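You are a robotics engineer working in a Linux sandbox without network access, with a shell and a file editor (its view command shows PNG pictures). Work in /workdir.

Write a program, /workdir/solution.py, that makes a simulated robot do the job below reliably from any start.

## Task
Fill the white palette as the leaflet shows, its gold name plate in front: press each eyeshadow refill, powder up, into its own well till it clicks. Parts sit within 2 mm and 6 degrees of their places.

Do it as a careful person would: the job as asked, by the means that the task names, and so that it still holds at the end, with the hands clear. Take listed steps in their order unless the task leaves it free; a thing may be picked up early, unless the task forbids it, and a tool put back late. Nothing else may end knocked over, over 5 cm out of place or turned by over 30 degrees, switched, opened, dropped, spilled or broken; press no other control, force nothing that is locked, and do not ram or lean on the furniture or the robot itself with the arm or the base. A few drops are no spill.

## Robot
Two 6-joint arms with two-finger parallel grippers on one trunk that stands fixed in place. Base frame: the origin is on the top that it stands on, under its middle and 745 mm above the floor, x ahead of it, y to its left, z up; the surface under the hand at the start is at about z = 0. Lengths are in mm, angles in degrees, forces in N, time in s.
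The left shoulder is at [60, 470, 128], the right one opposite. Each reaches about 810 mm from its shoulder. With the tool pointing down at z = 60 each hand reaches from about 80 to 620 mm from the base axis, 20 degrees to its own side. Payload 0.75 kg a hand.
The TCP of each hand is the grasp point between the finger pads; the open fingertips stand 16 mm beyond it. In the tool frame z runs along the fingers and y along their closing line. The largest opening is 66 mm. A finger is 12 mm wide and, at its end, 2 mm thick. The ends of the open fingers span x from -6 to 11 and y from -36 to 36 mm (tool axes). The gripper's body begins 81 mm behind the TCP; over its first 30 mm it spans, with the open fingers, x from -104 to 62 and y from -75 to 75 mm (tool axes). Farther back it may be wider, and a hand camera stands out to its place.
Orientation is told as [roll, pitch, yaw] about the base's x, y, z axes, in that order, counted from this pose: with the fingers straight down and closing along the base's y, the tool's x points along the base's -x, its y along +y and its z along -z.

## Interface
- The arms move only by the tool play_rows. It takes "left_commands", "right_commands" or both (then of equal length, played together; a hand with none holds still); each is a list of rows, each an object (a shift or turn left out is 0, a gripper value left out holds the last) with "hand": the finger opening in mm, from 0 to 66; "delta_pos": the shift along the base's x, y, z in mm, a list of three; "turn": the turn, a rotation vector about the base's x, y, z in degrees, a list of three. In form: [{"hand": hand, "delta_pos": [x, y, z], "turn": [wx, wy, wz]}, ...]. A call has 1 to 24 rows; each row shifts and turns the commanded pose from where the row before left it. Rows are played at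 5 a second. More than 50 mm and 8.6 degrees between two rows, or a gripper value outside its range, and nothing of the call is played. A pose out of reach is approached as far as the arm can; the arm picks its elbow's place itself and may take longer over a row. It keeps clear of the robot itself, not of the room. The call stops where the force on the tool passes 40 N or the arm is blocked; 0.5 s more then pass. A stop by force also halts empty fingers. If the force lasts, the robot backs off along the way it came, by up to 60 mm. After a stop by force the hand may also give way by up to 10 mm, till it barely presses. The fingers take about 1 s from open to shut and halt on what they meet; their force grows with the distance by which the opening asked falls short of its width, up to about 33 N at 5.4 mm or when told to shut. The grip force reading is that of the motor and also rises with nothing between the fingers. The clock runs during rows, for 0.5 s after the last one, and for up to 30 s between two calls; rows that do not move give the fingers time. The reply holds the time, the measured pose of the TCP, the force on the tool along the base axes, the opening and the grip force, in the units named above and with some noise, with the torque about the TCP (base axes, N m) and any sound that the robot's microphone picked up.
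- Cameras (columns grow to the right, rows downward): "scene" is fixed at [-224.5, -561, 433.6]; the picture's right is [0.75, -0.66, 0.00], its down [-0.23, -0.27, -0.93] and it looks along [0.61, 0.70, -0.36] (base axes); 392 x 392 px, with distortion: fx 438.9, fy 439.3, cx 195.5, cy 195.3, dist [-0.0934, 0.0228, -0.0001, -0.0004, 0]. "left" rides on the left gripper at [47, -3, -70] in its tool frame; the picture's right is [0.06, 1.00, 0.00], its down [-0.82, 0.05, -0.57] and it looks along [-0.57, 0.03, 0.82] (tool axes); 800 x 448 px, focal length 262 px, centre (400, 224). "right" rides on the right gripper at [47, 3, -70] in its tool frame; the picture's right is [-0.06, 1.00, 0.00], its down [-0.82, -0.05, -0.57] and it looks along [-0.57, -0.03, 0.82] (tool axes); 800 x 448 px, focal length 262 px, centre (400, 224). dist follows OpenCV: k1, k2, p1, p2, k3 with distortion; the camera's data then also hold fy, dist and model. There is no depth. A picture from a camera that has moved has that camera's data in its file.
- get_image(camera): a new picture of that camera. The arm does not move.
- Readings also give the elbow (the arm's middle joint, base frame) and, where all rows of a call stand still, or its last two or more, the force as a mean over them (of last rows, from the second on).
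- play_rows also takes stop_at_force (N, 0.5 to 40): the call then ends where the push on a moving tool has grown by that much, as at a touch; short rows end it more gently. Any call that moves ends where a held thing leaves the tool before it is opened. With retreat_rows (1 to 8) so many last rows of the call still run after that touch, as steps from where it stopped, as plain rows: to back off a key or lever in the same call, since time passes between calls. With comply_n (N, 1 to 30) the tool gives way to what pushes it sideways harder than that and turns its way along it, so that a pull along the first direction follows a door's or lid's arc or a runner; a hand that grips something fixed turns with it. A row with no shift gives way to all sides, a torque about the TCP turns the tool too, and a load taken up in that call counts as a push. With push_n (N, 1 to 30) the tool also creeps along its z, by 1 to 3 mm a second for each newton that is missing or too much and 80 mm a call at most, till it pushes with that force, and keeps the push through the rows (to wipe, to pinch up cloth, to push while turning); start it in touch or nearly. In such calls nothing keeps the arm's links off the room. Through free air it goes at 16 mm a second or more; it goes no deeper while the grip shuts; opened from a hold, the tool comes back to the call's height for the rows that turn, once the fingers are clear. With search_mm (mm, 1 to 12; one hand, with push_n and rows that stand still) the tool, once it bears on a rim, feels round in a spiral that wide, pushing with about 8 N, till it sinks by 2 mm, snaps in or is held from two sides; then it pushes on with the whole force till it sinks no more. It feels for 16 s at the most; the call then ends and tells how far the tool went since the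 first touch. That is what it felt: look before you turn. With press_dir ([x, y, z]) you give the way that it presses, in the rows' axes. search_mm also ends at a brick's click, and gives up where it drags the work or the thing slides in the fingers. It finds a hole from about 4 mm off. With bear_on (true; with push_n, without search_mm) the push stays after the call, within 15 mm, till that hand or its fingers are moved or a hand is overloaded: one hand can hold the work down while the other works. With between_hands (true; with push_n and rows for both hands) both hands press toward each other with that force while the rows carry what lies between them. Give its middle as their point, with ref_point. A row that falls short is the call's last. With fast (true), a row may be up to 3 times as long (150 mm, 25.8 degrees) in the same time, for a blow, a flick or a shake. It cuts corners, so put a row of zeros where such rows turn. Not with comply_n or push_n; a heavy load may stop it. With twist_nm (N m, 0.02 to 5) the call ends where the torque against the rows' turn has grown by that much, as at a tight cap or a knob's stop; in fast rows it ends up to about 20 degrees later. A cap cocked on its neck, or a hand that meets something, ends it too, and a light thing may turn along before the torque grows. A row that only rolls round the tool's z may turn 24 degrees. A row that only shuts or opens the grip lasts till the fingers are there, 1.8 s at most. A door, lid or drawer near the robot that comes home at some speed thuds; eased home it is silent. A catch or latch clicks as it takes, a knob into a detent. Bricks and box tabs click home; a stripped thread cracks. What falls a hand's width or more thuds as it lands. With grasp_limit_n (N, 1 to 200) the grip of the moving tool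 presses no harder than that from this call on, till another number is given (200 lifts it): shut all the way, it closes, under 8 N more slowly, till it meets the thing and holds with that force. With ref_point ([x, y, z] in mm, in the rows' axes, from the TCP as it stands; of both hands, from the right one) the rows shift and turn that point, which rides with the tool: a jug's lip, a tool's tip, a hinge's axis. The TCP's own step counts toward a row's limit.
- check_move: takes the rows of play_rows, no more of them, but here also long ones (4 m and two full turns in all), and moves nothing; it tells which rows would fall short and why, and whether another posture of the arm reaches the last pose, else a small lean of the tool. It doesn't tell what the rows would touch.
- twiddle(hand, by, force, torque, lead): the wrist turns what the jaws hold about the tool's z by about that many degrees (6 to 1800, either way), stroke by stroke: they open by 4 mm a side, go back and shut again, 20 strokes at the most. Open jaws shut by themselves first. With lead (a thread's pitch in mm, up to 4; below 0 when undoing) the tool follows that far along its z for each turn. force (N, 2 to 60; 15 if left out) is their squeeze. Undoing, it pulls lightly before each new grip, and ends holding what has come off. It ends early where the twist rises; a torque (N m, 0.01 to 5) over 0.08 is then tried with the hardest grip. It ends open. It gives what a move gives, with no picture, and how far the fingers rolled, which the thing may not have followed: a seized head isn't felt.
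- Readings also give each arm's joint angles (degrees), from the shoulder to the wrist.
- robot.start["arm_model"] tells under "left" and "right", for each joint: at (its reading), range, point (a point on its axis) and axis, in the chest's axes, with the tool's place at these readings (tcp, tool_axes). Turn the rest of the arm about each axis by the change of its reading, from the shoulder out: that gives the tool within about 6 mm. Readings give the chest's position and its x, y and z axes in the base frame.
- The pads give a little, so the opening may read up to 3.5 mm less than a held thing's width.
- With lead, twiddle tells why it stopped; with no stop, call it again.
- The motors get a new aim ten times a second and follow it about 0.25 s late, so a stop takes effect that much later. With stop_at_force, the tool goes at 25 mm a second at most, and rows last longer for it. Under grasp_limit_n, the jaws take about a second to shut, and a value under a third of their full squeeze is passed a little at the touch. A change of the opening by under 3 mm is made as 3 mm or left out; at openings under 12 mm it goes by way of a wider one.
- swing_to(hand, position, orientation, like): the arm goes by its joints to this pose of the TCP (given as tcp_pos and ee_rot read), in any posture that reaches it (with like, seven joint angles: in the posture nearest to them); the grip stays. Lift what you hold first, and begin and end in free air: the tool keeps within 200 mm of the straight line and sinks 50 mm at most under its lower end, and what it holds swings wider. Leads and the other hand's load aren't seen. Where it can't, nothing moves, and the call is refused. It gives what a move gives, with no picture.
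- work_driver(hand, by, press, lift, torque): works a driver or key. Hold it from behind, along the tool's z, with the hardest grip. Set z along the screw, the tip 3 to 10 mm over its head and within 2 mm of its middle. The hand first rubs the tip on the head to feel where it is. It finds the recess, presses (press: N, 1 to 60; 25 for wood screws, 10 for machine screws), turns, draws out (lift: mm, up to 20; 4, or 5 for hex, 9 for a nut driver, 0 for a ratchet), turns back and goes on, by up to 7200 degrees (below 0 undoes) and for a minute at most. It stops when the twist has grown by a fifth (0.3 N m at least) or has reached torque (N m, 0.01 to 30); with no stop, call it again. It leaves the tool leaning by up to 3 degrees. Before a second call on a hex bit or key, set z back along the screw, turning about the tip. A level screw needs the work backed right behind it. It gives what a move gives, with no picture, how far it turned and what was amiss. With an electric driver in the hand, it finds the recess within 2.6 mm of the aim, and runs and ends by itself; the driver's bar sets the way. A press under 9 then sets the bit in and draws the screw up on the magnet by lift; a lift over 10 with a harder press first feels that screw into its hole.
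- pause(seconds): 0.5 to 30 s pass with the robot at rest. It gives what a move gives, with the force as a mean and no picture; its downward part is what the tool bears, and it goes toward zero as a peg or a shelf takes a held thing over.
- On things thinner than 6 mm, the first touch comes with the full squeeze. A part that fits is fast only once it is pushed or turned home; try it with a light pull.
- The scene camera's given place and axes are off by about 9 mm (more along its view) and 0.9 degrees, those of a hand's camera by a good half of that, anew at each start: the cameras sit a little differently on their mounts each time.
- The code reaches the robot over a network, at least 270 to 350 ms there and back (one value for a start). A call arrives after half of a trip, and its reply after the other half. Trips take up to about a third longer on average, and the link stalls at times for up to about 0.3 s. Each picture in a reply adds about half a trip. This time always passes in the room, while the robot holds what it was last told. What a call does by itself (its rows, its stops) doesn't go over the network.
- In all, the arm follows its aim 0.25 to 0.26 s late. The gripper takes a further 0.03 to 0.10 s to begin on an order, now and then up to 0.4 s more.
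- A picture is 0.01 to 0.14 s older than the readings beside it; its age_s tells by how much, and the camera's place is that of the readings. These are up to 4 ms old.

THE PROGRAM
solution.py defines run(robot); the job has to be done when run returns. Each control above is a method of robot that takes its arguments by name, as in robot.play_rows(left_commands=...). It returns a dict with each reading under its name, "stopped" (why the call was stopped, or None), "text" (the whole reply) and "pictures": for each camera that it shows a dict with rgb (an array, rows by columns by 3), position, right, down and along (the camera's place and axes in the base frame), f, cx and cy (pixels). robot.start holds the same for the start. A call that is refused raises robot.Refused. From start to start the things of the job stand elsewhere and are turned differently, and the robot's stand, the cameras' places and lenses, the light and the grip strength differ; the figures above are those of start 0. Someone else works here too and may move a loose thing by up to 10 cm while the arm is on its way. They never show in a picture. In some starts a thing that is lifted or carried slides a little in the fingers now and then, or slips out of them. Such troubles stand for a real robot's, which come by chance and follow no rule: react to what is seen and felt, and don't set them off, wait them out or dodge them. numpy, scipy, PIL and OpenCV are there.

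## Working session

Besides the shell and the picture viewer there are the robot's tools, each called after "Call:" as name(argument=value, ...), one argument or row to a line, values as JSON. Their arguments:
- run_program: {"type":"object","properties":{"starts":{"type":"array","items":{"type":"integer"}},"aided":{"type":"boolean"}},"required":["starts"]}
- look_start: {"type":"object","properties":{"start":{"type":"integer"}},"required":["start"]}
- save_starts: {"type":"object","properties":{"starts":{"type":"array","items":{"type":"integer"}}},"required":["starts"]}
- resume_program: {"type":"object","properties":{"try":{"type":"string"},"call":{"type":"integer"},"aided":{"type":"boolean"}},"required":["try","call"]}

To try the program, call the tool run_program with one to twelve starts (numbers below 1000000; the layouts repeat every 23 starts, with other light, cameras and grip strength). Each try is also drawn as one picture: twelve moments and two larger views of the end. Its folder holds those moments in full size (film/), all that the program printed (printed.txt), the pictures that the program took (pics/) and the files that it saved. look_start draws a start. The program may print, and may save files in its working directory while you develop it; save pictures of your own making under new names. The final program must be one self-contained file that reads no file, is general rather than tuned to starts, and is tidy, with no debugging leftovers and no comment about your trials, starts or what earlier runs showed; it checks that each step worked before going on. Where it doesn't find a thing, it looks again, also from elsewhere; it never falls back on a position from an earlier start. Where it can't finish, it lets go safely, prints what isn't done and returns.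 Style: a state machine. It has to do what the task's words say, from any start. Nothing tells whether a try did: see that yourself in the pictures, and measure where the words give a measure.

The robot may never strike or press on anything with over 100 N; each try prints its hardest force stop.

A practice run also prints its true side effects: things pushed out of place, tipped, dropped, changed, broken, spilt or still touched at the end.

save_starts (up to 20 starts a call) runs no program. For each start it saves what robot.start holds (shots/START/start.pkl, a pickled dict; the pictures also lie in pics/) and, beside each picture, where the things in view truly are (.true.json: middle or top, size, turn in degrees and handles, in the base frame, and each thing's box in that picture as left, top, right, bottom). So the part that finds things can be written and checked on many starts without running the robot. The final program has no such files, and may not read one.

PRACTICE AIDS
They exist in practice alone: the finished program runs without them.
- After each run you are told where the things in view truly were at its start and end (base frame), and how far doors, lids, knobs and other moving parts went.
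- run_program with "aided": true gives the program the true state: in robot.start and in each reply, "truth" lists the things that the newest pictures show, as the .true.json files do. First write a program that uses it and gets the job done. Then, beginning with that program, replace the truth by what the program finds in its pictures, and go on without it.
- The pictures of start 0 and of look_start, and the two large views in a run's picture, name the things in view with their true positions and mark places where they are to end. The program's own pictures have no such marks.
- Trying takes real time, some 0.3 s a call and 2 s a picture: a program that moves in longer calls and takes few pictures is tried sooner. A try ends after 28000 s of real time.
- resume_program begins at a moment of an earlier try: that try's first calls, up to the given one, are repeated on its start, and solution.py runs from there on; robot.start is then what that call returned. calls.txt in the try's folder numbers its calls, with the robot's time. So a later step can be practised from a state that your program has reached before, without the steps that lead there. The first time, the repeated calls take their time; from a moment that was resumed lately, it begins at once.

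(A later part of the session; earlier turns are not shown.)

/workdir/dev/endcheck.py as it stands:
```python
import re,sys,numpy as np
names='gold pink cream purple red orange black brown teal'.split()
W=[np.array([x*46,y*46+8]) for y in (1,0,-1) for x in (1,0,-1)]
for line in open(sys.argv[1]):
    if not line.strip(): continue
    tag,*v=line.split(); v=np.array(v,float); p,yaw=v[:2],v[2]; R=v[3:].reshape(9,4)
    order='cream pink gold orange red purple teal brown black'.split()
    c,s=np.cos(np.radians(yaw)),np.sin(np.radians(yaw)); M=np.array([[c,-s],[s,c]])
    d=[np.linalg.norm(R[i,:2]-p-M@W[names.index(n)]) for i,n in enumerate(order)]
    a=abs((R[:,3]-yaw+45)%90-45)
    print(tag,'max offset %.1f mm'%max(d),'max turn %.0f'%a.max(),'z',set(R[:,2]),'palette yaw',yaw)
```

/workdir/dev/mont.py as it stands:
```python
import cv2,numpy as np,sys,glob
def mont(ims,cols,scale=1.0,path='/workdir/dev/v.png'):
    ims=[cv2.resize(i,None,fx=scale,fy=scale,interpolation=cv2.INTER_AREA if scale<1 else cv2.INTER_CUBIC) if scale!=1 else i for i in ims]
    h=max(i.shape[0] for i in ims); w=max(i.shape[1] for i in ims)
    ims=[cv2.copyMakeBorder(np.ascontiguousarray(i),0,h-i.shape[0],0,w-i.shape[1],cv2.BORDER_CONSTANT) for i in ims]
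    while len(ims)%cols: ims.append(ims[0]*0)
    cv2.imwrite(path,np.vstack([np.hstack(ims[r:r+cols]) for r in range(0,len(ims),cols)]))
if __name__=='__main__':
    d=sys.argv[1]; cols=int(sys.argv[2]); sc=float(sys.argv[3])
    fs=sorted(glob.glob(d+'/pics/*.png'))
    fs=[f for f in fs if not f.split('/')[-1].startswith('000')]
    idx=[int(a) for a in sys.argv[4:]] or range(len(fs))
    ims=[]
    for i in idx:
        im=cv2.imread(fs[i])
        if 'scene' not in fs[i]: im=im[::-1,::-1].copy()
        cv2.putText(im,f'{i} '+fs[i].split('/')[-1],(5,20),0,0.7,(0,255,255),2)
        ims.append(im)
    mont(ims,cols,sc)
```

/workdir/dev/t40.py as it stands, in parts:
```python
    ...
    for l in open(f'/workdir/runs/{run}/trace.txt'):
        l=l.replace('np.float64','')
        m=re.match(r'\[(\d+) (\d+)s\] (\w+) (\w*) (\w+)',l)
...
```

Call:
run_program(
  starts=[242,243,244,245,246,247,248,249,250,251,252,303],
  aided=false,
)

```text
start 242: the program ran to its end; ended at 550 s after 251 calls; force stops 0; side effects: none; picture: runs/028_start242/film.png
truly, at the start (base frame, mm): white refill palette middle [277.0, -56.0, 17.0], turned -2.0 degrees; cream eyeshadow refill middle [365.0, -265.0, 16.0], turned -90.0 degrees; pink eyeshadow refill middle [226.0, 105.0, 16.0], turned -173.0 degrees; gold eyeshadow refill middle [245.0, -195.0, 16.0], turned -90.0 degrees; orange eyeshadow refill middle [365.0, 185.0, 16.0], turned -90.0 degrees; red eyeshadow refill middle [365.0, 115.0, 16.0], turned -90.0 degrees; purple eyeshadow refill middle [245.0, -265.0, 16.0], turned -90.0 degrees; teal eyeshadow refill middle [245.0, 185.0, 16.0], turned -90.0 degrees; brown eyeshadow refill middle [346.0, -204.0, 16.0], turned -79.0 degrees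; black eyeshadow refill middle [305.0, 150.0, 16.0], turned -90.0 degrees; grey work board middle [325.0, -40.0, 5.0], turned -90.0 degrees; palette leaflet middle [592.0, -40.0, 133.0], turned -90.0 degrees
truly, at the end (base frame, mm): white refill palette middle [294.0, -54.0, 17.0], turned -88.0 degrees; cream eyeshadow refill middle [347.0, -6.0, 25.0], turned 1.0 degrees; pink eyeshadow refill middle [348.0, -52.0, 25.0], turned -179.0 degrees; gold eyeshadow refill middle [350.0, -98.0, 25.0], turned -88.0 degrees; orange eyeshadow refill middle [301.0, -8.0, 25.0], turned -177.0 degrees; red eyeshadow refill middle [302.0, -54.0, 25.0], turned -88.0 degrees; purple eyeshadow refill middle [304.0, -100.0, 25.0], turned -89.0 degrees; teal eyeshadow refill middle [255.0, -9.0, 25.0], turned -88.0 degrees; brown eyeshadow refill middle [256.0, -55.0, 25.0], turned 1.0 degrees; black eyeshadow refill middle [258.0, -101.0, 25.0], turned -88.0 degrees; grey work board middle [325.0, -40.0, 5.0], turned -90.0 degrees
take_refill: the refill is not where it was
All refills have clicked into their wells.

start 243: the program ran to its end; ended at 513 s after 236 calls; force stops 0; side effects: none; picture: runs/028_start243/film.png
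truly, at the start (base frame, mm): white refill palette middle [297.0, -90.0, 17.0], turned -90.0 degrees; cream eyeshadow refill middle [365.0, -315.0, 16.0], turned -90.0 degrees; pink eyeshadow refill middle [245.0, 65.0, 16.0], turned -90.0 degrees; gold eyeshadow refill middle [237.0, -263.0, 16.0], turned 15.0 degrees; orange eyeshadow refill middle [365.0, 135.0, 16.0], turned -90.0 degrees; red eyeshadow refill middle [365.0, 65.0, 16.0], turned -90.0 degrees; purple eyeshadow refill middle [245.0, -315.0, 16.0], turned -90.0 degrees; teal eyeshadow refill middle [246.0, 147.0, 16.0], turned 102.0 degrees; brown eyeshadow refill middle [375.0, -271.0, 16.0], turned 82.0 degrees; black eyeshadow refill middle [305.0, 100.0, 16.0], turned -90.0 degrees; grey work board middle [325.0, -90.0, 5.0], turned -90.0 degrees; palette leaflet middle [592.0, -90.0, 133.0], turned -90.0 degrees
truly, at the end (base frame, mm): white refill palette middle [316.0, -81.0, 17.0], turned -89.0 degrees; cream eyeshadow refill middle [369.0, -35.0, 25.0], turned -90.0 degrees; pink eyeshadow refill middle [370.0, -81.0, 25.0], turned -90.0 degrees; gold eyeshadow refill middle [371.0, -127.0, 25.0], turned 89.0 degrees; orange eyeshadow refill middle [323.0, -35.0, 25.0], turned -89.0 degrees; red eyeshadow refill middle [324.0, -81.0, 25.0], turned -90.0 degrees; purple eyeshadow refill middle [325.0, -127.0, 25.0], turned 0.0 degrees; teal eyeshadow refill middle [277.0, -36.0, 25.0], turned 91.0 degrees; brown eyeshadow refill middle [278.0, -82.0, 25.0], turned 180.0 degrees; black eyeshadow refill middle [279.0, -128.0, 25.0], turned -90.0 degrees; grey work board middle [325.0, -90.0, 5.0], turned -90.0 degrees
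All refills have clicked into their wells.

start 244: the program ran to its end; ended at 551 s after 249 calls; force stops 0; side effects: none; picture: runs/028_start244/film.png
truly, at the start (base frame, mm): white refill palette middle [297.0, 60.0, 17.0], turned -90.0 degrees; cream eyeshadow refill middle [365.0, -165.0, 16.0], turned -90.0 degrees; pink eyeshadow refill middle [253.0, 231.0, 16.0], turned 28.0 degrees; gold eyeshadow refill middle [245.0, -95.0, 16.0], turned -90.0 degrees; orange eyeshadow refill middle [365.0, 285.0, 16.0], turned -90.0 degrees; red eyeshadow refill middle [378.0, 224.0, 16.0], turned 54.0 degrees; purple eyeshadow refill middle [259.0, -175.0, 16.0], turned -157.0 degrees; teal eyeshadow refill middle [245.0, 285.0, 16.0], turned -90.0 degrees; brown eyeshadow refill middle [365.0, -95.0, 16.0], turned -90.0 degrees; black eyeshadow refill middle [305.0, 250.0, 16.0], turned -90.0 degrees; grey work board middle [325.0, 60.0, 5.0], turned -90.0 degrees; palette leaflet middle [596.0, 74.0, 133.0], turned -91.0 degrees
truly, at the end (base frame, mm): white refill palette middle [313.0, 52.0, 17.0], turned -92.0 degrees; cream eyeshadow refill middle [368.0, 96.0, 25.0], turned -1.0 degrees; pink eyeshadow refill middle [367.0, 50.0, 25.0], turned -1.0 degrees; gold eyeshadow refill middle [365.0, 4.0, 25.0], turned -91.0 degrees; orange eyeshadow refill middle [322.0, 98.0, 25.0], turned 179.0 degrees; red eyeshadow refill middle [321.0, 52.0, 25.0], turned -2.0 degrees; purple eyeshadow refill middle [319.0, 6.0, 25.0], turned -93.0 degrees; teal eyeshadow refill middle [276.0, 99.0, 25.0], turned 178.0 degrees; brown eyeshadow refill middle [275.0, 53.0, 25.0], turned -91.0 degrees; black eyeshadow refill middle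 [273.0, 7.0, 25.0], turned 178.0 degrees; grey work board middle [325.0, 60.0, 5.0], turned -90.0 degrees
All refills have clicked into their wells.

start 245: the program ran to its end; ended at 623 s after 266 calls; force stops 0; side effects: none; picture: runs/028_start245/film.png
truly, at the start (base frame, mm): white refill palette middle [297.0, 60.0, 17.0], turned -90.0 degrees; cream eyeshadow refill middle [365.0, -165.0, 16.0], turned -90.0 degrees; pink eyeshadow refill middle [245.0, 215.0, 16.0], turned -90.0 degrees; gold eyeshadow refill middle [245.0, -95.0, 16.0], turned -90.0 degrees; orange eyeshadow refill middle [365.0, 285.0, 16.0], turned -90.0 degrees; red eyeshadow refill middle [351.0, 197.0, 16.0], turned -150.0 degrees; purple eyeshadow refill middle [228.0, -154.0, 16.0], turned 36.0 degrees; teal eyeshadow refill middle [245.0, 285.0, 16.0], turned -90.0 degrees; brown eyeshadow refill middle [360.0, -105.0, 16.0], turned -49.0 degrees; black eyeshadow refill middle [305.0, 250.0, 16.0], turned -90.0 degrees; grey work board middle [325.0, 60.0, 5.0], turned -90.0 degrees; palette leaflet middle [594.0, 29.0, 133.0], turned -90.0 degrees
truly, at the end (base frame, mm): white refill palette middle [314.0, 45.0, 17.0], turned -92.0 degrees; cream eyeshadow refill middle [370.0, 89.0, 25.0], turned -2.0 degrees; pink eyeshadow refill middle [368.0, 43.0, 25.0], turned -92.0 degrees; gold eyeshadow refill middle [366.0, -3.0, 25.0], turned -92.0 degrees; orange eyeshadow refill middle [324.0, 91.0, 25.0], turned 178.0 degrees; red eyeshadow refill middle [322.0, 45.0, 25.0], turned 177.0 degrees; purple eyeshadow refill middle [320.0, -1.0, 25.0], turned 87.0 degrees; teal eyeshadow refill middle [278.0, 93.0, 25.0], turned 178.0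 degrees; brown eyeshadow refill middle [276.0, 47.0, 25.0], turned -4.0 degrees; black eyeshadow refill middle [274.0, 1.0, 25.0], turned 179.0 degrees; grey work board middle [325.0, 60.0, 5.0], turned -90.0 degrees
All refills have clicked into their wells.

start 246: the program ran to its end; ended at 608 s after 257 calls; force stops 0; side effects: none; picture: runs/028_start246/film.png
truly, at the start (base frame, mm): white refill palette middle [297.0, 110.0, 17.0], turned -90.0 degrees; cream eyeshadow refill middle [365.0, -115.0, 16.0], turned -90.0 degrees; pink eyeshadow refill middle [245.0, 265.0, 16.0], turned -90.0 degrees; gold eyeshadow refill middle [264.0, -38.0, 16.0], turned 11.0 degrees; orange eyeshadow refill middle [382.0, 319.0, 16.0], turned -91.0 degrees; red eyeshadow refill middle [367.0, 250.0, 16.0], turned -131.0 degrees; purple eyeshadow refill middle [245.0, -115.0, 16.0], turned -90.0 degrees; teal eyeshadow refill middle [245.0, 335.0, 16.0], turned -90.0 degrees; brown eyeshadow refill middle [365.0, -45.0, 16.0], turned -90.0 degrees; black eyeshadow refill middle [305.0, 300.0, 16.0], turned -90.0 degrees; grey work board middle [325.0, 110.0, 5.0], turned -90.0 degrees; palette leaflet middle [592.0, 110.0, 133.0], turned -90.0 degrees
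truly, at the end (base frame, mm): white refill palette middle [313.0, 90.0, 17.0], turned -91.0 degrees; cream eyeshadow refill middle [367.0, 135.0, 25.0], turned -91.0 degrees; pink eyeshadow refill middle [367.0, 89.0, 25.0], turned -90.0 degrees; gold eyeshadow refill middle [366.0, 43.0, 25.0], turned 0.0 degrees; orange eyeshadow refill middle [321.0, 136.0, 25.0], turned 179.0 degrees; red eyeshadow refill middle [321.0, 90.0, 25.0], turned 180.0 degrees; purple eyeshadow refill middle [320.0, 44.0, 25.0], turned -90.0 degrees; teal eyeshadow refill middle [275.0, 137.0, 25.0], turned 180.0 degrees; brown eyeshadow refill middle [275.0, 91.0, 25.0], turned -90.0 degrees; black eyeshadow refill middle [274.0, 45.0, 25.0], turned -180.0 degrees; grey work board middle [325.0, 110.0, 5.0], turned -90.0 degrees
take_refill: the refill is not where it was
All refills have clicked into their wells.

start 247: the program ran to its end; ended at 496 s after 228 calls; force stops 0; side effects: none; picture: runs/028_start247/film.png
truly, at the start (base frame, mm): white refill palette middle [297.0, 10.0, 17.0], turned -90.0 degrees; cream eyeshadow refill middle [365.0, -215.0, 16.0], turned -90.0 degrees; pink eyeshadow refill middle [245.0, 165.0, 16.0], turned -90.0 degrees; gold eyeshadow refill middle [257.0, -164.0, 16.0], turned 41.0 degrees; orange eyeshadow refill middle [365.0, 235.0, 16.0], turned -90.0 degrees; red eyeshadow refill middle [365.0, 165.0, 16.0], turned -90.0 degrees; purple eyeshadow refill middle [245.0, -215.0, 16.0], turned -90.0 degrees; teal eyeshadow refill middle [252.0, 251.0, 16.0], turned 156.0 degrees; brown eyeshadow refill middle [351.0, -162.0, 16.0], turned 97.0 degrees; black eyeshadow refill middle [305.0, 200.0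, 16.0], turned -90.0 degrees; grey work board middle [325.0, 10.0, 5.0], turned -90.0 degrees; palette leaflet middle [592.0, 10.0, 133.0], turned -90.0 degrees
truly, at the end (base frame, mm): white refill palette middle [312.0, 10.0, 17.0], turned -89.0 degrees; cream eyeshadow refill middle [366.0, 56.0, 25.0], turned -1.0 degrees; pink eyeshadow refill middle [366.0, 10.0, 25.0], turned -90.0 degrees; gold eyeshadow refill middle [367.0, -36.0, 25.0], turned 90.0 degrees; orange eyeshadow refill middle [320.0, 56.0, 25.0], turned -179.0 degrees; red eyeshadow refill middle [320.0, 10.0, 25.0], turned -88.0 degrees; purple eyeshadow refill middle [321.0, -36.0, 25.0], turned -88.0 degrees; teal eyeshadow refill middle [274.0, 55.0, 25.0], turned 92.0 degrees; brown eyeshadow refill middle [274.0, 9.0, 25.0], turned 180.0 degrees; black eyeshadow refill middle [275.0, -37.0, 25.0], turned -89.0 degrees
All refills have clicked into their wells.

start 248: the program ran to its end; ended at 537 s after 237 calls; force stops 0; side effects: none; picture: runs/028_start248/film.png
truly, at the start (base frame, mm): white refill palette middle [277.0, 15.0, 17.0], turned 71.0 degrees; cream eyeshadow refill middle [365.0, -215.0, 16.0], turned -90.0 degrees; pink eyeshadow refill middle [245.0, 165.0, 16.0], turned -90.0 degrees; gold eyeshadow refill middle [245.0, -145.0, 16.0], turned -90.0 degrees; orange eyeshadow refill middle [365.0, 235.0, 16.0], turned -90.0 degrees; red eyeshadow refill middle [365.0, 165.0, 16.0], turned -90.0 degrees; purple eyeshadow refill middle [261.0, -225.0, 16.0], turned 134.0 degrees; teal eyeshadow refill middle [255.0, 229.0, 16.0], turned -30.0 degrees; brown eyeshadow refill middle [365.0, -145.0, 16.0], turned -90.0 degrees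; black eyeshadow refill middle [305.0, 200.0, 16.0], turned -90.0 degrees; grey work board middle [325.0, 10.0, 5.0], turned -90.0 degrees; palette leaflet middle [592.0, 10.0, 133.0], turned -90.0 degrees
truly, at the end (base frame, mm): white refill palette middle [292.0, 11.0, 17.0], turned -90.0 degrees; cream eyeshadow refill middle [346.0, 57.0, 25.0], turned 0.0 degrees; pink eyeshadow refill middle [346.0, 11.0, 25.0], turned -89.0 degrees; gold eyeshadow refill middle [346.0, -35.0, 25.0], turned -90.0 degrees; orange eyeshadow refill middle [300.0, 57.0, 25.0], turned -179.0 degrees; red eyeshadow refill middle [300.0, 11.0, 25.0], turned -89.0 degrees; purple eyeshadow refill middle [300.0, -35.0, 25.0], turned -180.0 degrees; teal eyeshadow refill middle [254.0, 57.0, 25.0], turned -89.0 degrees; brown eyeshadow refill middle [254.0, 11.0, 25.0], turned -91.0 degrees; black eyeshadow refill middle [254.0, -35.0, 25.0], turned -89.0 degrees
All refills have clicked into their wells.

start 249: the program ran to its end; ended at 580 s after 260 calls; force stops 0; side effects: none; picture: runs/028_start249/film.png
truly, at the start (base frame, mm): white refill palette middle [283.0, 134.0, 17.0], turned 160.0 degrees; cream eyeshadow refill middle [365.0, -115.0, 16.0], turned -90.0 degrees; pink eyeshadow refill middle [245.0, 265.0, 16.0], turned -90.0 degrees; gold eyeshadow refill middle [237.0, -29.0, 16.0], turned 122.0 degrees; orange eyeshadow refill middle [365.0, 335.0, 16.0], turned -90.0 degrees; red eyeshadow refill middle [365.0, 265.0, 16.0], turned -90.0 degrees; purple eyeshadow refill middle [253.0, -132.0, 16.0], turned -175.0 degrees; teal eyeshadow refill middle [256.0, 348.0, 16.0], turned 105.0 degrees; brown eyeshadow refill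 middle [365.0, -45.0, 16.0], turned -90.0 degrees; black eyeshadow refill middle [305.0, 300.0, 16.0], turned -90.0 degrees; grey work board middle [325.0, 110.0, 5.0], turned -90.0 degrees; palette leaflet middle [592.0, 110.0, 133.0], turned -90.0 degrees
truly, at the end (base frame, mm): white refill palette middle [298.0, 111.0, 17.0], turned -88.0 degrees; cream eyeshadow refill middle [350.0, 159.0, 25.0], turned 1.0 degrees; pink eyeshadow refill middle [352.0, 113.0, 25.0], turned -177.0 degrees; gold eyeshadow refill middle [354.0, 67.0, 25.0], turned 92.0 degrees; orange eyeshadow refill middle [304.0, 157.0, 25.0], turned -179.0 degrees; red eyeshadow refill middle [306.0, 111.0, 25.0], turned -178.0 degrees; purple eyeshadow refill middle [308.0, 65.0, 25.0], turned -177.0 degrees; teal eyeshadow refill middle [258.0, 156.0, 25.0], turned 2.0 degrees; brown eyeshadow refill middle [260.0, 110.0, 25.0], turned -88.0 degrees; black eyeshadow refill middle [262.0, 64.0, 25.0], turned -177.0 degrees; grey work board middle [325.0, 110.0, 5.0], turned -90.0 degrees
take_refill: the refill is not where it was
All refills have clicked into their wells.

start 250: the program ran to its end; ended at 551 s after 248 calls; force stops 0; side effects: none; picture: runs/028_start250/film.png
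truly, at the start (base frame, mm): white refill palette middle [297.0, 10.0, 17.0], turned -90.0 degrees; cream eyeshadow refill middle [365.0, -215.0, 16.0], turned -90.0 degrees; pink eyeshadow refill middle [245.0, 165.0, 16.0], turned -90.0 degrees; gold eyeshadow refill middle [245.0, -145.0, 16.0], turned -90.0 degrees; orange eyeshadow refill middle [365.0, 235.0, 16.0], turned -90.0 degrees; red eyeshadow refill middle [365.0, 165.0, 16.0], turned -90.0 degrees; purple eyeshadow refill middle [245.0, -215.0, 16.0], turned -90.0 degrees; teal eyeshadow refill middle [238.0, 224.0, 16.0], turned -151.0 degrees; brown eyeshadow refill middle [365.0, -145.0, 16.0], turned -90.0 degrees; black eyeshadow refill middle [305.0, 200.0, 16.0], turned -90.0 degrees; grey work board middle [325.0, 10.0, 5.0], turned -90.0 degrees; palette leaflet middle [597.0, 10.0, 133.0], turned -90.0 degrees
truly, at the end (base frame, mm): white refill palette middle [310.0, 6.0, 17.0], turned -90.0 degrees; cream eyeshadow refill middle [363.0, 52.0, 25.0], turned 1.0 degrees; pink eyeshadow refill middle [364.0, 6.0, 25.0], turned -88.0 degrees; gold eyeshadow refill middle [364.0, -40.0, 25.0], turned -90.0 degrees; orange eyeshadow refill middle [317.0, 52.0, 25.0], turned -179.0 degrees; red eyeshadow refill middle [318.0, 6.0, 25.0], turned -180.0 degrees; purple eyeshadow refill middle [318.0, -40.0, 25.0], turned -91.0 degrees; teal eyeshadow refill middle [271.0, 52.0, 25.0], turned -179.0 degrees; brown eyeshadow refill middle [272.0, 6.0, 25.0], turned -90.0 degrees; black eyeshadow refill middle [272.0, -40.0, 25.0], turned -89.0 degrees
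All refills have clicked into their wells.

start 251: the program ran to its end; ended at 499 s after 224 calls; force stops 0; side effects: none; picture: runs/028_start251/film.png
truly, at the start (base frame, mm): white refill palette middle [297.0, -90.0, 17.0], turned -90.0 degrees; cream eyeshadow refill middle [365.0, -315.0, 16.0], turned -90.0 degrees; pink eyeshadow refill middle [245.0, 65.0, 16.0], turned -90.0 degrees; gold eyeshadow refill middle [238.0, -229.0, 16.0], turned 167.0 degrees; orange eyeshadow refill middle [365.0, 135.0, 16.0], turned -90.0 degrees; red eyeshadow refill middle [365.0, 65.0, 16.0], turned -90.0 degrees; purple eyeshadow refill middle [245.0, -315.0, 16.0], turned -90.0 degrees; teal eyeshadow refill middle [245.0, 135.0, 16.0], turned -90.0 degrees; brown eyeshadow refill middle [381.0, -231.0, 16.0], turned -57.0 degrees; black eyeshadow refill middle [305.0, 100.0, 16.0], turned -90.0 degrees; grey work board middle [325.0, -90.0, 5.0], turned -90.0 degrees; palette leaflet middle [595.0, -89.0, 133.0], turned -90.0 degrees
truly, at the end (base frame, mm): white refill palette middle [313.0, -77.0, 17.0], turned -89.0 degrees; cream eyeshadow refill middle [367.0, -30.0, 25.0], turned 0.0 degrees; pink eyeshadow refill middle [367.0, -76.0, 25.0], turned -90.0 degrees; gold eyeshadow refill middle [368.0, -122.0, 25.0], turned -180.0 degrees; orange eyeshadow refill middle [321.0, -31.0, 25.0], turned -90.0 degrees; red eyeshadow refill middle [321.0, -77.0, 25.0], turned -90.0 degrees; purple eyeshadow refill middle [322.0, -123.0, 25.0], turned 0.0 degrees; teal eyeshadow refill middle [275.0, -31.0, 25.0], turned -89.0 degrees; brown eyeshadow refill middle [275.0, -77.0, 25.0], turned -1.0 degrees; black eyeshadow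 refill middle [276.0, -123.0, 25.0], turned -89.0 degrees; grey work board middle [325.0, -90.0, 5.0], turned -90.0 degrees
All refills have clicked into their wells.

start 252: the program ran to its end; ended at 541 s after 243 calls; force stops 0; side effects: none; picture: runs/028_start252/film.png
truly, at the start (base frame, mm): white refill palette middle [297.0, 60.0, 17.0], turned -90.0 degrees; cream eyeshadow refill middle [365.0, -165.0, 16.0], turned -90.0 degrees; pink eyeshadow refill middle [245.0, 215.0, 16.0], turned -90.0 degrees; gold eyeshadow refill middle [245.0, -95.0, 16.0], turned -90.0 degrees; orange eyeshadow refill middle [365.0, 285.0, 16.0], turned -90.0 degrees; red eyeshadow refill middle [365.0, 215.0, 16.0], turned -90.0 degrees; purple eyeshadow refill middle [245.0, -165.0, 16.0], turned -90.0 degrees; teal eyeshadow refill middle [245.0, 285.0, 16.0], turned -90.0 degrees; brown eyeshadow refill middle [365.0, -95.0, 16.0], turned -90.0 degrees; black eyeshadow refill middle [305.0, 250.0, 16.0], turned -90.0 degrees; grey work board middle [325.0, 60.0, 5.0], turned -90.0 degrees; palette leaflet middle [592.0, 60.0, 133.0], turned -90.0 degrees
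truly, at the end (base frame, mm): white refill palette middle [312.0, 52.0, 17.0], turned -92.0 degrees; cream eyeshadow refill middle [367.0, 96.0, 25.0], turned -91.0 degrees; pink eyeshadow refill middle [366.0, 50.0, 25.0], turned -91.0 degrees; gold eyeshadow refill middle [364.0, 4.0, 25.0], turned -91.0 degrees; orange eyeshadow refill middle [321.0, 98.0, 25.0], turned 178.0 degrees; red eyeshadow refill middle [320.0, 52.0, 25.0], turned 179.0 degrees; purple eyeshadow refill middle [318.0, 6.0, 25.0], turned -92.0 degrees; teal eyeshadow refill middle [275.0, 99.0, 25.0], turned 179.0 degrees; brown eyeshadow refill middle [274.0, 53.0, 25.0], turned -93.0 degrees; black eyeshadow refill middle [272.0, 7.0, 25.0], turned 179.0 degrees; grey work board middle [325.0, 60.0, 5.0], turned -90.0 degrees
All refills have clicked into their wells.

start 303: the program ran to its end; ended at 546 s after 246 calls; force stops 0; side effects: none; picture: runs/028_start303/film.png
truly, at the start (base frame, mm): white refill palette middle [289.0, -16.0, 17.0], turned 172.0 degrees; cream eyeshadow refill middle [365.0, -265.0, 16.0], turned -90.0 degrees; pink eyeshadow refill middle [245.0, 115.0, 16.0], turned -90.0 degrees; gold eyeshadow refill middle [245.0, -195.0, 16.0], turned -90.0 degrees; orange eyeshadow refill middle [365.0, 185.0, 16.0], turned -90.0 degrees; red eyeshadow refill middle [365.0, 115.0, 16.0], turned -90.0 degrees; purple eyeshadow refill middle [245.0, -265.0, 16.0], turned -90.0 degrees; teal eyeshadow refill middle [251.0, 199.0, 16.0], turned -55.0 degrees; brown eyeshadow refill middle [365.0, -195.0, 16.0], turned -90.0 degrees; black eyeshadow refill middle [305.0, 150.0, 16.0], turned -90.0 degrees; grey work board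 middle [325.0, -40.0, 5.0], turned -90.0 degrees; palette leaflet middle [592.0, -40.0, 133.0], turned -90.0 degrees
truly, at the end (base frame, mm): white refill palette middle [302.0, -19.0, 17.0], turned -88.0 degrees; cream eyeshadow refill middle [355.0, 29.0, 25.0], turned 1.0 degrees; pink eyeshadow refill middle [356.0, -17.0, 25.0], turned -88.0 degrees; gold eyeshadow refill middle [358.0, -63.0, 25.0], turned 2.0 degrees; orange eyeshadow refill middle [309.0, 27.0, 25.0], turned -178.0 degrees; red eyeshadow refill middle [310.0, -19.0, 25.0], turned -88.0 degrees; purple eyeshadow refill middle [312.0, -65.0, 25.0], turned -88.0 degrees; teal eyeshadow refill middle [263.0, 26.0, 25.0], turned -89.0 degrees; brown eyeshadow refill middle [264.0, -20.0, 25.0], turned 1.0 degrees; black eyeshadow refill middle [266.0, -66.0, 25.0], turned -88.0 degrees; grey work board middle [325.0, -40.0, 5.0], turned -90.0 degrees
take_refill: the refill is not where it was
All refills have clicked into their wells.
```

```bash
cd /workdir; for r in 028_start242 028_start246 028_start249 028_start303 028_start245; do echo; echo $r; awk '{printf "%s", ($4=="get_image"?"G"n++" ":".")}' runs/$r/calls.txt; done;  for r in 027_start235 027_start236; do echo; echo $r; awk '{printf "%s", ($4=="get_image"?"G"n++" ":".")}' runs/$r/calls.txt; done
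cat > dev/end028.txt <<'E'
242 294 -54 -88 347 -6 25 1 348 -52 25 -179 350 -98 25 -88 301 -8 25 -177 302 -54 25 -88 304 -100 25 -89 255 -9 25 -88 256 -55 25 1 258 -101 25 -88
243 316 -81 -89 369 -35 25 -90 370 -81 25 -90 371 -127 25 89 323 -35 25 -89 324 -81 25 -90 325 -127 25 0 277 -36 25 91 278 -82 25 180 279 -128 25 -90
244 313 52 -92 368 96 25 -1 367 50 25 -1 365 4 25 -91 322 98 25 179 321 52 25 -2 319 6 25 -93 276 99 25 178 275 53 25 -91 273 7 25 178
245 314 45 -92 370 89 25 -2 368 43 25 -92 366 -3 25 -92 324 91 25 178 322 45 25 177 320 -1 25 87 278 93 25 178 276 47 25 -4 274 1 25 179
246 313 90 -91 367 135 25 -91 367 89 25 -90 366 43 25 0 321 136 25 179 321 90 25 180 320 44 25 -90 275 137 25 180 275 91 25 -90 274 45 25 -180
247 312 10 -89 366 56 25 -1 366 10 25 -90 367 -36 25 90 320 56 25 -179 320 10 25 -88 321 -36 25 -88 274 55 25 92 274 9 25 180 275 -37 25 -89
248 292 11 -90 346 57 25 0 346 11 25 -89 346 -35 25 -90 300 57 25 -179 300 11 25 -89 300 -35 25 -180 254 57 25 -89 254 11 25 -91 254 -35 25 -89
249 298 111 -88 350 159 25 1 352 113 25 -177 354 67 25 92 304 157 25 -179 306 111 25 -178 308 65 25 -177 258 156 25 2 260 110 25 -88 262 64 25 -177
250 310 6 -90 363 52 25 1 364 6 25 -88 364 -40 25 -90 317 52 25 -179 318 6 25 -180 318 -40 25 -91 271 52 25 -179 272 6 25 -90 272 -40 25 -89
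251 313 -77 -89 367 -30 25 0 367 -76 25 -90 368 -122 25 -180 321 -31 25 -90 321 -77 25 -90 322 -123 25 0 275 -31 25 -89 275 -77 25 -1 276 -123 25 -89
252 312 52 -92 367 96 25 -91 366 50 25 -91 364 4 25 -91 321 98 25 178 320 52 25 179 318 6 25 -92 275 99 25 179 274 53 25 -93 272 7 25 179
303 302 -19 -88 355 29 25 1 356 -17 25 -88 358 -63 25 2 309 27 25 -178 310 -19 25 -88 312 -65 25 -88 263 26 25 -89 264 -20 25 1 266 -66 25 -88
E
echo; python3 dev/endcheck.py dev/end028.txt | sed 's/np.float64//g'
```

```text
028_start242
..G0 ..G1 ..G2 .G3 .......G4 .G5 .G6 ...G7 ..G8 .G9 ..G10 ...G11 ....G12 .G13 ...G14 ..G15 .G16 ..G17 ...G18 ....G19 .G20 ...G21 ..G22 .G23 ...G24 ...G25 ....G26 .G27 ...G28 ..G29 .G30 ..G31 ...G32 .....G33 .G34 ...G35 ..G36 .G37 ...G38 ...G39 ....G40 .G41 ...G42 ..G43 .G44 ..G45 ...G46 ....G47 .G48 ...G49 ..G50 .G51 .G52 .G53 ...G54 ...G55 .....G56 .G57 ...G58 ..G59 .G60 ..G61 ...G62 .....G63 .G64 ..G65 .G66 .G67 .G68 ...G69 ..G70 .G71 ..G72 ...G73 ....G74 ..G75 .
028_start246
..G0 ..G1 ..G2 .G3 .G4 ...G5 ..G6 .G7 ...G8 ...G9 ....G10 .G11 ...G12 ..G13 .G14 ..G15 ...G16 .....G17 .G18 ...G19 ..G20 ......G21 .G22 ...G23 ..G24 .G25 ..G26 ...G27 ....G28 .G29 ...G30 ....G31 ..G32 .G33 ..G34 ...G35 ....G36 .G37 ...G38 ..G39 .G40 ...G41 ...G42 ....G43 .G44 ..G45 .G46 ..G47 .G48 .G49 ...G50 ..G51 .G52 ..G53 ...G54 ....G55 .G56 ...G57 ..G58 .G59 ..G60 ...G61 ....G62 .G63 ...G64 ..G65 .G66 ..G67 ...G68 ....G69 .G70 ...G71 ..G72 .G73 ..G74 ...G75 ....G76 .G77 .
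028_start249
..G0 ..G1 .G2 .G3 ........G4 .G5 .G6 ...G7 ..G8 .G9 ..G10 ...G11 ....G12 .G13 ...G14 ..G15 .G16 ..G17 ...G18 .....G19 .G20 ..G21 .G22 .G23 .G24 ...G25 ..G26 ......G27 .G28 ...G29 ..G30 .G31 ..G32 ...G33 ....G34 .G35 ...G36 ..G37 .G38 ..G39 ...G40 ....G41 .G42 ...G43 ..G44 .G45 ..G46 ...G47 ....G48 .G49 ...G50 ..G51 .G52 ..G53 ...G54 ....G55 .G56 ...G57 ..G58 .G59 ..G60 ...G61 ....G62 .G63 ...G64 ..G65 .G66 ...G67 ...G68 ....G69 .G70 ...G71 ...G72 .G73 ...G74 ...G75 ....G76 .G77 .
028_start303
..G0 ..G1 ..G2 .G3 .......G4 .G5 .G6 ..G7 .G8 .G9 ...G10 ..G11 .G12 ..G13 ...G14 .....G15 .G16 ...G17 ..G18 .G19 ...G20 ...G21 .....G22 .G23 ...G24 ..G25 .G26 ..G27 ...G28 ....G29 .G30 ...G31 ..G32 .G33 ..G34 ...G35 .....G36 .G37 ...G38 ..G39 .G40 ...G41 ...G42 ....G43 .G44 ...G45 ..G46 .G47 ...G48 ...G49 ....G50 .G51 ...G52 ..G53 .G54 ..G55 ...G56 .....G57 .G58 ...G59 ..G60 .G61 ..G62 ...G63 .....G64 .G65 ...G66 ..G67 .G68 ..G69 ...G70 ....G71 .G72 .
028_start245
..G0 ..G1 .G2 ..G3 ..G4 ..G5 ..G6 .G7 .......G8 .......G9 ..G10 .G11 ...G12 ...G13 ....G14 .G15 ...G16 ..G17 .G18 ..G19 ...G20 .....G21 .G22 ...G23 ..G24 ......G25 .G26 ...G27 ..G28 .G29 ..G30 ...G31 .....G32 .G33 ...G34 ..G35 .G36 ..G37 ...G38 .....G39 .G40 ...G41 ..G42 .G43 ..G44 ...G45 ....G46 .G47 ...G48 ..G49 .G50 ..G51 ...G52 ....G53 .G54 ...G55 ..G56 .G57 ..G58 ...G59 .....G60 .G61 .G62 ...G63 ..G64 .G65 ..G66 ...G67 .....G68 .G69 ...G70 ..G71 .G72 ..G73 ...G74 ....G75 .G76 .
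027_start235
..G0 .G1 ..G2 ..G3 .G4 ...G5 ..G6 .G7 ..G8 ...G9 ....G10 .G11 ...G12 ..G13 .G14 ..G15 ...G16 ....G17 .G18 ...G19 ..G20 .G21 ..G22 ...G23 ....G24 .G25 ...G26 ..G27 .G28 ..G29 ...G30 .....G31 .G32 ...G33 ..G34 .G35 ..G36 ...G37 ....G38 .G39 ...G40 ..G41 .G42 ..G43 ...G44 ....G45 .G46 ...G47 ..G48 .G49 ...G50 ...G51 .....G52 .G53 ...G54 ..G55 .G56 ..G57 ...G58 .....G59 .G60 ..G61 .G62 .G63 .G64 ...G65 ..G66 .G67 ..G68 ...G69 ....G70 .
027_start236
..G0 .G1 ..G2 ..G3 .G4 ..G5 .G6 .G7 ...G8 ..G9 .G10 ..G11 ...G12 ....G13 .G14 ...G15 ..G16 .G17 ..G18 ...G19 ....G20 .G21 ...G22 ..G23 .G24 ..G25 ...G26 ....G27 .G28 ...G29 ..G30 .G31 ..G32 ...G33 .....G34 .G35 ...G36 ..G37 .G38 ..G39 ...G40 ....G41 .G42 ...G43 ..G44 .G45 ..G46 ...G47 ....G48 .G49 ...G50 ..G51 .G52 .G53 .G54 ...G55 ...G56 .....G57 .G58 ...G59 ..G60 .G61 ..G62 ...G63 .....G64 .G65 ...G66 ..G67 .G68 ..G69 ...G70 ....G71 ..G72 .
242 max offset 0.7 mm max turn 1 z {(25.0)} palette yaw -88.0
243 max offset 1.0 mm max turn 2 z {(25.0)} palette yaw -89.0
244 max offset 0.7 mm max turn 1 z {(25.0)} palette yaw -92.0
245 max offset 0.8 mm max turn 2 z {(25.0)} palette yaw -92.0
246 max offset 0.9 mm max turn 1 z {(25.0)} palette yaw -91.0
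247 max offset 1.2 mm max turn 2 z {(25.0)} palette yaw -89.0
248 max offset 0.0 mm max turn 1 z {(25.0)} palette yaw -90.0
249 max offset 0.5 mm max turn 1 z {(25.0)} palette yaw -88.0
250 max offset 1.0 mm max turn 2 z {(25.0)} palette yaw -90.0
251 max offset 1.0 mm max turn 2 z {(25.0)} palette yaw -89.0
252 max offset 0.7 mm max turn 1 z {(25.0)} palette yaw -92.0
303 max offset 0.7 mm max turn 1 z {(25.0)} palette yaw -88.0
```

```bash
cd /workdir/dev; python3 - <<'E'
import cv2,glob
from mont import mont
ims=[]
for r,idx in (('027_start235',(59,60,63)),('027_start236',(3,4,6)),('028_start242',(63,64,67)),('028_start246',(43,44,47)),('028_start249',(19,20,23)),('028_start303',(5,6,8))):
    fs=[f for f in sorted(glob.glob(f'/workdir/runs/{r}/pics/*.png')) if not f.split('/')[-1].startswith('000')]
    for i in idx:
        im=cv2.imread(fs[i])[::-1,::-1].copy(); cv2.putText(im,f'{r[-3:]} G{i}',(5,30),0,1,(0,255,255),2); ims.append(im)
mont(ims,3,0.62)
E
```

```text
(no output)
```

View /workdir/dev/v.png

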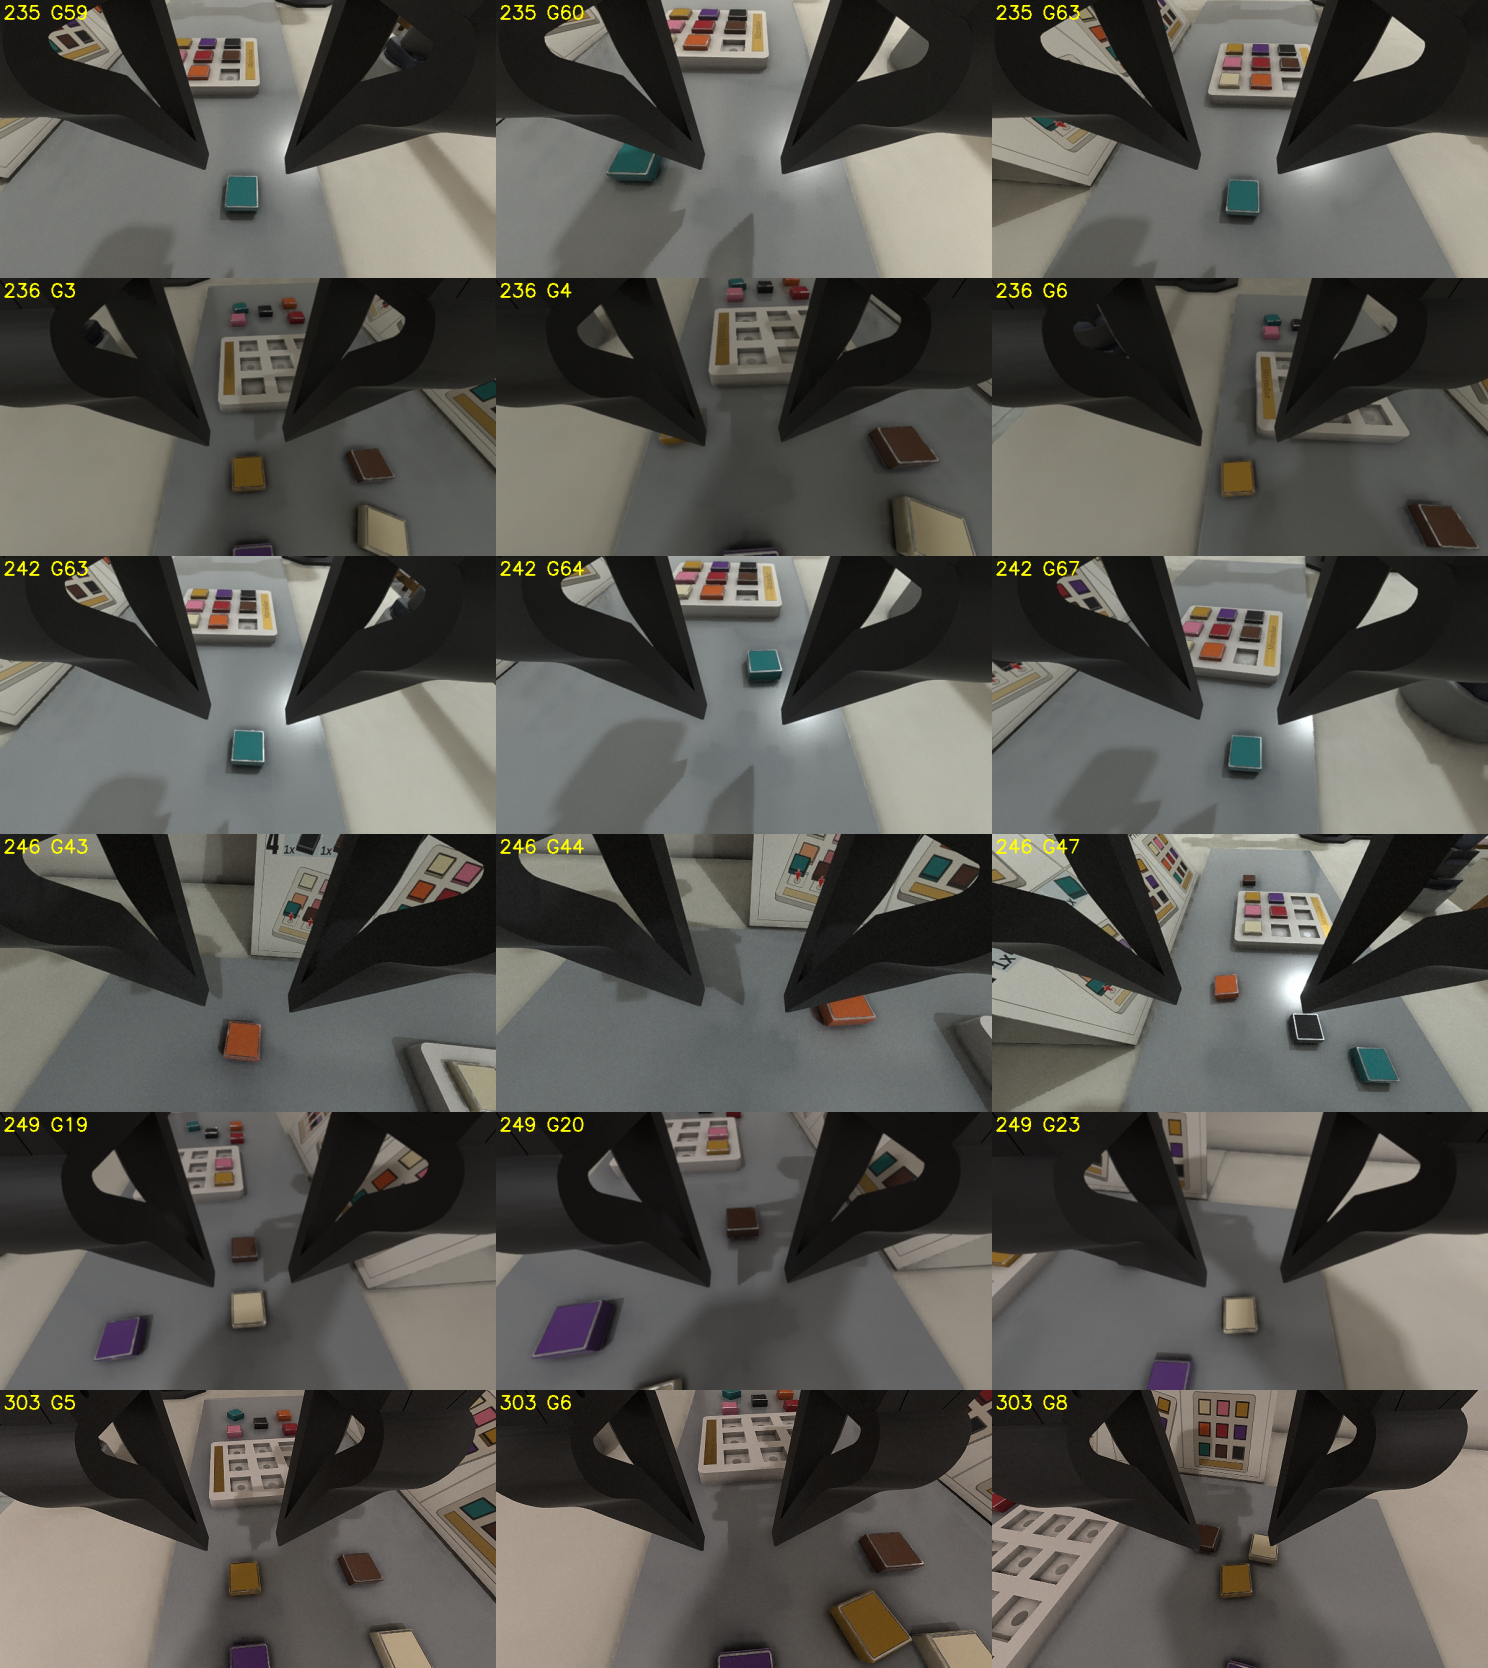

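```bash
cd /workdir/dev; python3 - <<'E'
import cv2,glob
from mont import mont
ims=[]
for r,idx in (('027_start236',(50,51,52,53)),('028_start242',(49,50,51,52)),('028_start245',(7,8,9,10)),('028_start245',(59,60,61,62))):
    fs=[f for f in sorted(glob.glob(f'/workdir/runs/{r}/pics/*.png')) if not f.split('/')[-1].startswith('000')]
    for i in idx:
        im=cv2.imread(fs[i])[::-1,::-1][60:400,170:630].copy(); cv2.putText(im,f'{r[-3:]} G{i}',(5,25),0,.8,(0,255,255),2); ims.append(im)
mont(ims,4,0.85)
E
cd ..; for r in runs/027_* runs/028_*; do echo -n "${r: -3} "; awk '{printf "%s", ($4=="get_image"?"G":".")}' $r/calls.txt; echo; done
```

```text
230 ..G.G..G..G.G.......G.G.G...G..G.G...G...G.....G.G...G..G.G..G...G.....G.G...G..G.G...G...G....G.G...G..G.G..G...G.....G.G...G..G.G..G...G....G.G...G..G.G..G...G....G.G...G..G.G...G...G.....G.G...G..G.G...G...G.....G.G...G..G.G..G...G....G.
231 ..G..G.G.......G.G.G...G..G.G...G...G....G.G...G..G.G..G...G.....G.G...G..G......G.G...G..G.G..G...G.....G.G...G..G.G..G...G.....G.G...G..G.G..G...G....G.G...G..G.G..G...G....G.G...G..G.G..G...G.....G.G...G..G.G..G...G.....G.G...G..G.G..G...G....G.G.
232 ..G.G..G..G.G...G..G.G..G...G....G.G.....G..G.G..G...G....G.G...G..G.G..G...G....G.G...G..G.G..G...G....G.G...G..G.G..G...G.....G.G...G..G.G..G...G.....G.G...G..G.G..G...G....G.G...G..G.G...G...G.....G.G...G..G.G..G...G.....G.G.
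233 ..G..G..G.G.G...G..G.G..G...G....G.G...G..G.G..G...G.....G.G...G..G......G.G...G..G.G..G...G.....G.G...G..G.G..G...G.....G.G...G..G.G..G...G....G.G...G..G.G..G...G....G.G...G..G.G..G...G.....G.G...G..G.G..G...G.....G.G...G..G.G..G...G....G.G.
234 ..G..G..G.G.......G.G.G...G..G.G..G...G.....G.G...G..G.G..G...G.....G.G...G..G.G..G...G....G.G...G..G.G..G...G.....G.G...G..G.G..G..G.G..G...G....G.G...G..G.G..G...G....G.G...G..G.G..G...G.....G.G...G..G.G..G...G.....G.G...G..G.G...G...G....G.
235 ..G.G..G..G.G...G..G.G..G...G....G.G...G..G.G..G...G....G.G...G..G.G..G...G....G.G...G..G.G..G...G.....G.G...G..G.G..G...G....G.G...G..G.G..G...G....G.G...G..G.G...G...G.....G.G...G..G.G..G...G.....G.G..G.G.G.G...G..G.G..G...G....G.
236 ..G.G..G..G.G..G.G.G...G..G.G..G...G....G.G...G..G.G..G...G....G.G...G..G.G..G...G....G.G...G..G.G..G...G.....G.G...G..G.G..G...G....G.G...G..G.G..G...G....G.G...G..G.G.G.G...G...G.....G.G...G..G.G..G...G.....G.G...G..G.G..G...G....G..G.
237 ..G..G..G..G.G...G..G.G..G...G.....G.G...G..G.G..G...G.....G.G...G..G......G.G...G..G.G..G...G.....G.G...G..G.G..G...G.....G.G...G..G.G...G...G....G.G...G..G.G..G...G....G.G...G..G.G...G...G.....G.G...G..G.G...G...G.....G.G...G..G.G..G...G....G.G.
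238 ..G..G..G..G.G...G..G.G..G...G.....G.G...G..G.G...G...G.....G.G...G..G......G.G...G..G.G..G...G.....G.G...G..G.G...G...G.....G.G...G..G.G..G...G....G.G...G..G.G..G...G....G.G...G..G.G.G...G...G.....G.G...G..G.G..G...G.....G.G...G..G.G..G...G....G.G.
239 ..G..G..G..G.G...G..G.G..G...G.....G.G...G..G.G...G...G.....G.G...G..G.G..G...G....G.G...G..G.G..G...G.....G.G...G..G.G..G...G....G.G...G..G.G..G...G....G.G...G..G.G..G...G.....G.G...G..G.G..G...G.....G.G...G..G.G...G...G....G.
240 ..G..G.G.G........G.G.G......G..G.G..G...G....G.G...G..G.G..G...G....G.G...G..G.G..G...G.....G.G...G..G.G..G...G....G.G...G..G.G..G...G....G.G...G..G.G..G...G....G.G...G..G.G..G...G....G.G...G..G.G...G...G....G.G...G..G.G..G...G....G.G.
241 ..G..G.G.G...G..G.G..G...G....G.G...G..G.G..G...G.....G.G...G..G......G.G...G....G..G.G..G...G.....G.G...G..G.G...G...G.....G.G...G..G.G..G...G....G.G...G..G.G..G...G....G.G...G..G.G..G...G.....G.G...G..G.G..G...G.....G.G...G..G.G..G...G....G.G.
242 ..G..G..G.G.......G.G.G...G..G.G..G...G....G.G...G..G.G..G...G....G.G...G..G.G...G...G....G.G...G..G.G..G...G.....G.G...G..G.G...G...G....G.G...G..G.G..G...G....G.G...G..G.G.G.G...G...G.....G.G...G..G.G..G...G.....G.G..G.G.G.G...G..G.G..G...G....G..G.
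243 ..G..G..G.G...G..G.G..G...G....G.G...G....G..G.G..G...G....G.G...G..G.G...G...G....G.G...G..G.G..G...G....G.G...G..G.G..G...G......G.G...G..G.G...G...G......G.G...G....G..G.G..G...G....G.G...G...G.G..G...G.....G.G...G..G.G..G...G.....G.
244 ..G..G..G.G.G...G....G..G.G..G...G....G.G...G..G.G..G...G.....G.G...G..G......G.G...G..G.G...G...G.....G.G...G..G.G...G...G.....G.G...G..G.G..G...G....G.G...G..G.G..G...G....G.G...G..G.G..G...G.....G.G...G..G.G..G...G.....G.G...G..G.G..G...G....G.G.
245 ..G..G.G..G..G..G..G.G.......G.......G..G.G...G...G....G.G...G..G.G..G...G.....G.G...G..G......G.G...G..G.G..G...G.....G.G...G..G.G..G...G.....G.G...G..G.G..G...G....G.G...G..G.G..G...G....G.G...G..G.G..G...G.....G.G.G...G..G.G..G...G.....G.G...G..G.G..G...G....G.G.
246 ..G..G..G.G.G...G..G.G...G...G....G.G...G..G.G..G...G.....G.G...G..G......G.G...G..G.G..G...G....G.G...G....G..G.G..G...G....G.G...G..G.G...G...G....G.G..G.G..G.G.G...G..G.G..G...G....G.G...G..G.G..G...G....G.G...G..G.G..G...G....G.G...G..G.G..G...G....G.G.
247 ..G..G..G..G.G...G..G.G..G...G.....G.G...G..G.G..G...G.....G.G...G..G.G..G...G....G.G...G..G.G..G...G.....G.G...G..G.G...G...G....G.G...G..G.G..G...G....G.G...G..G.G...G...G.....G.G...G..G.G...G...G.....G.G...G..G.G..G...G....G.
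248 ..G..G...G.G........G.G.G...G..G.G..G...G.....G.G...G..G.G..G...G.....G.G...G..G.G..G...G....G.G...G..G.G..G...G.....G.G...G..G.G...G...G....G.G...G..G.G..G...G....G.G...G..G.G..G...G.....G.G...G..G.G..G...G.....G.G...G..G.G..G...G....G.
249 ..G..G.G.G........G.G.G...G..G.G..G...G....G.G...G..G.G..G...G.....G.G..G.G.G.G...G..G......G.G...G..G.G..G...G....G.G...G..G.G..G...G....G.G...G..G.G..G...G....G.G...G..G.G..G...G....G.G...G..G.G..G...G....G.G...G..G.G...G...G....G.G...G...G.G...G...G....G.G.
250 ..G..G..G.G...G..G.G..G...G.....G.G...G..G.G..G...G.....G.G...G..G......G.G.......G..G.G..G...G.....G.G...G..G.G..G...G.....G.G...G..G.G...G...G....G.G...G..G.G...G...G....G.G...G..G.G..G...G.....G.G...G..G.G...G...G.....G.G...G..G.G..G...G....G.G.
251 ..G..G..G.G...G..G.G..G...G....G.G...G..G.G..G...G....G.G...G..G.G..G...G....G.G...G..G.G..G...G....G.G...G..G.G..G...G.....G.G...G..G.G..G...G......G.G...G..G.G..G...G....G.G...G..G.G..G...G.....G.G...G..G.G..G...G.....G.G.
252 ..G..G..G.G.G....G..G.G..G...G....G.G...G..G.G..G...G.....G.G...G..G......G.G...G..G.G..G...G.....G.G...G..G.G..G...G.....G.G...G..G.G..G...G....G.G...G..G.G..G...G....G.G...G..G.G..G...G.....G.G...G..G.G..G...G.....G.G...G..G.G..G...G....G.G.
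303 ..G..G..G.G.......G.G.G..G.G.G...G..G.G..G...G.....G.G...G..G.G...G...G.....G.G...G..G.G..G...G....G.G...G..G.G..G...G.....G.G...G..G.G...G...G....G.G...G..G.G...G...G....G.G...G..G.G..G...G.....G.G...G..G.G..G...G.....G.G...G..G.G..G...G....G.G.
```

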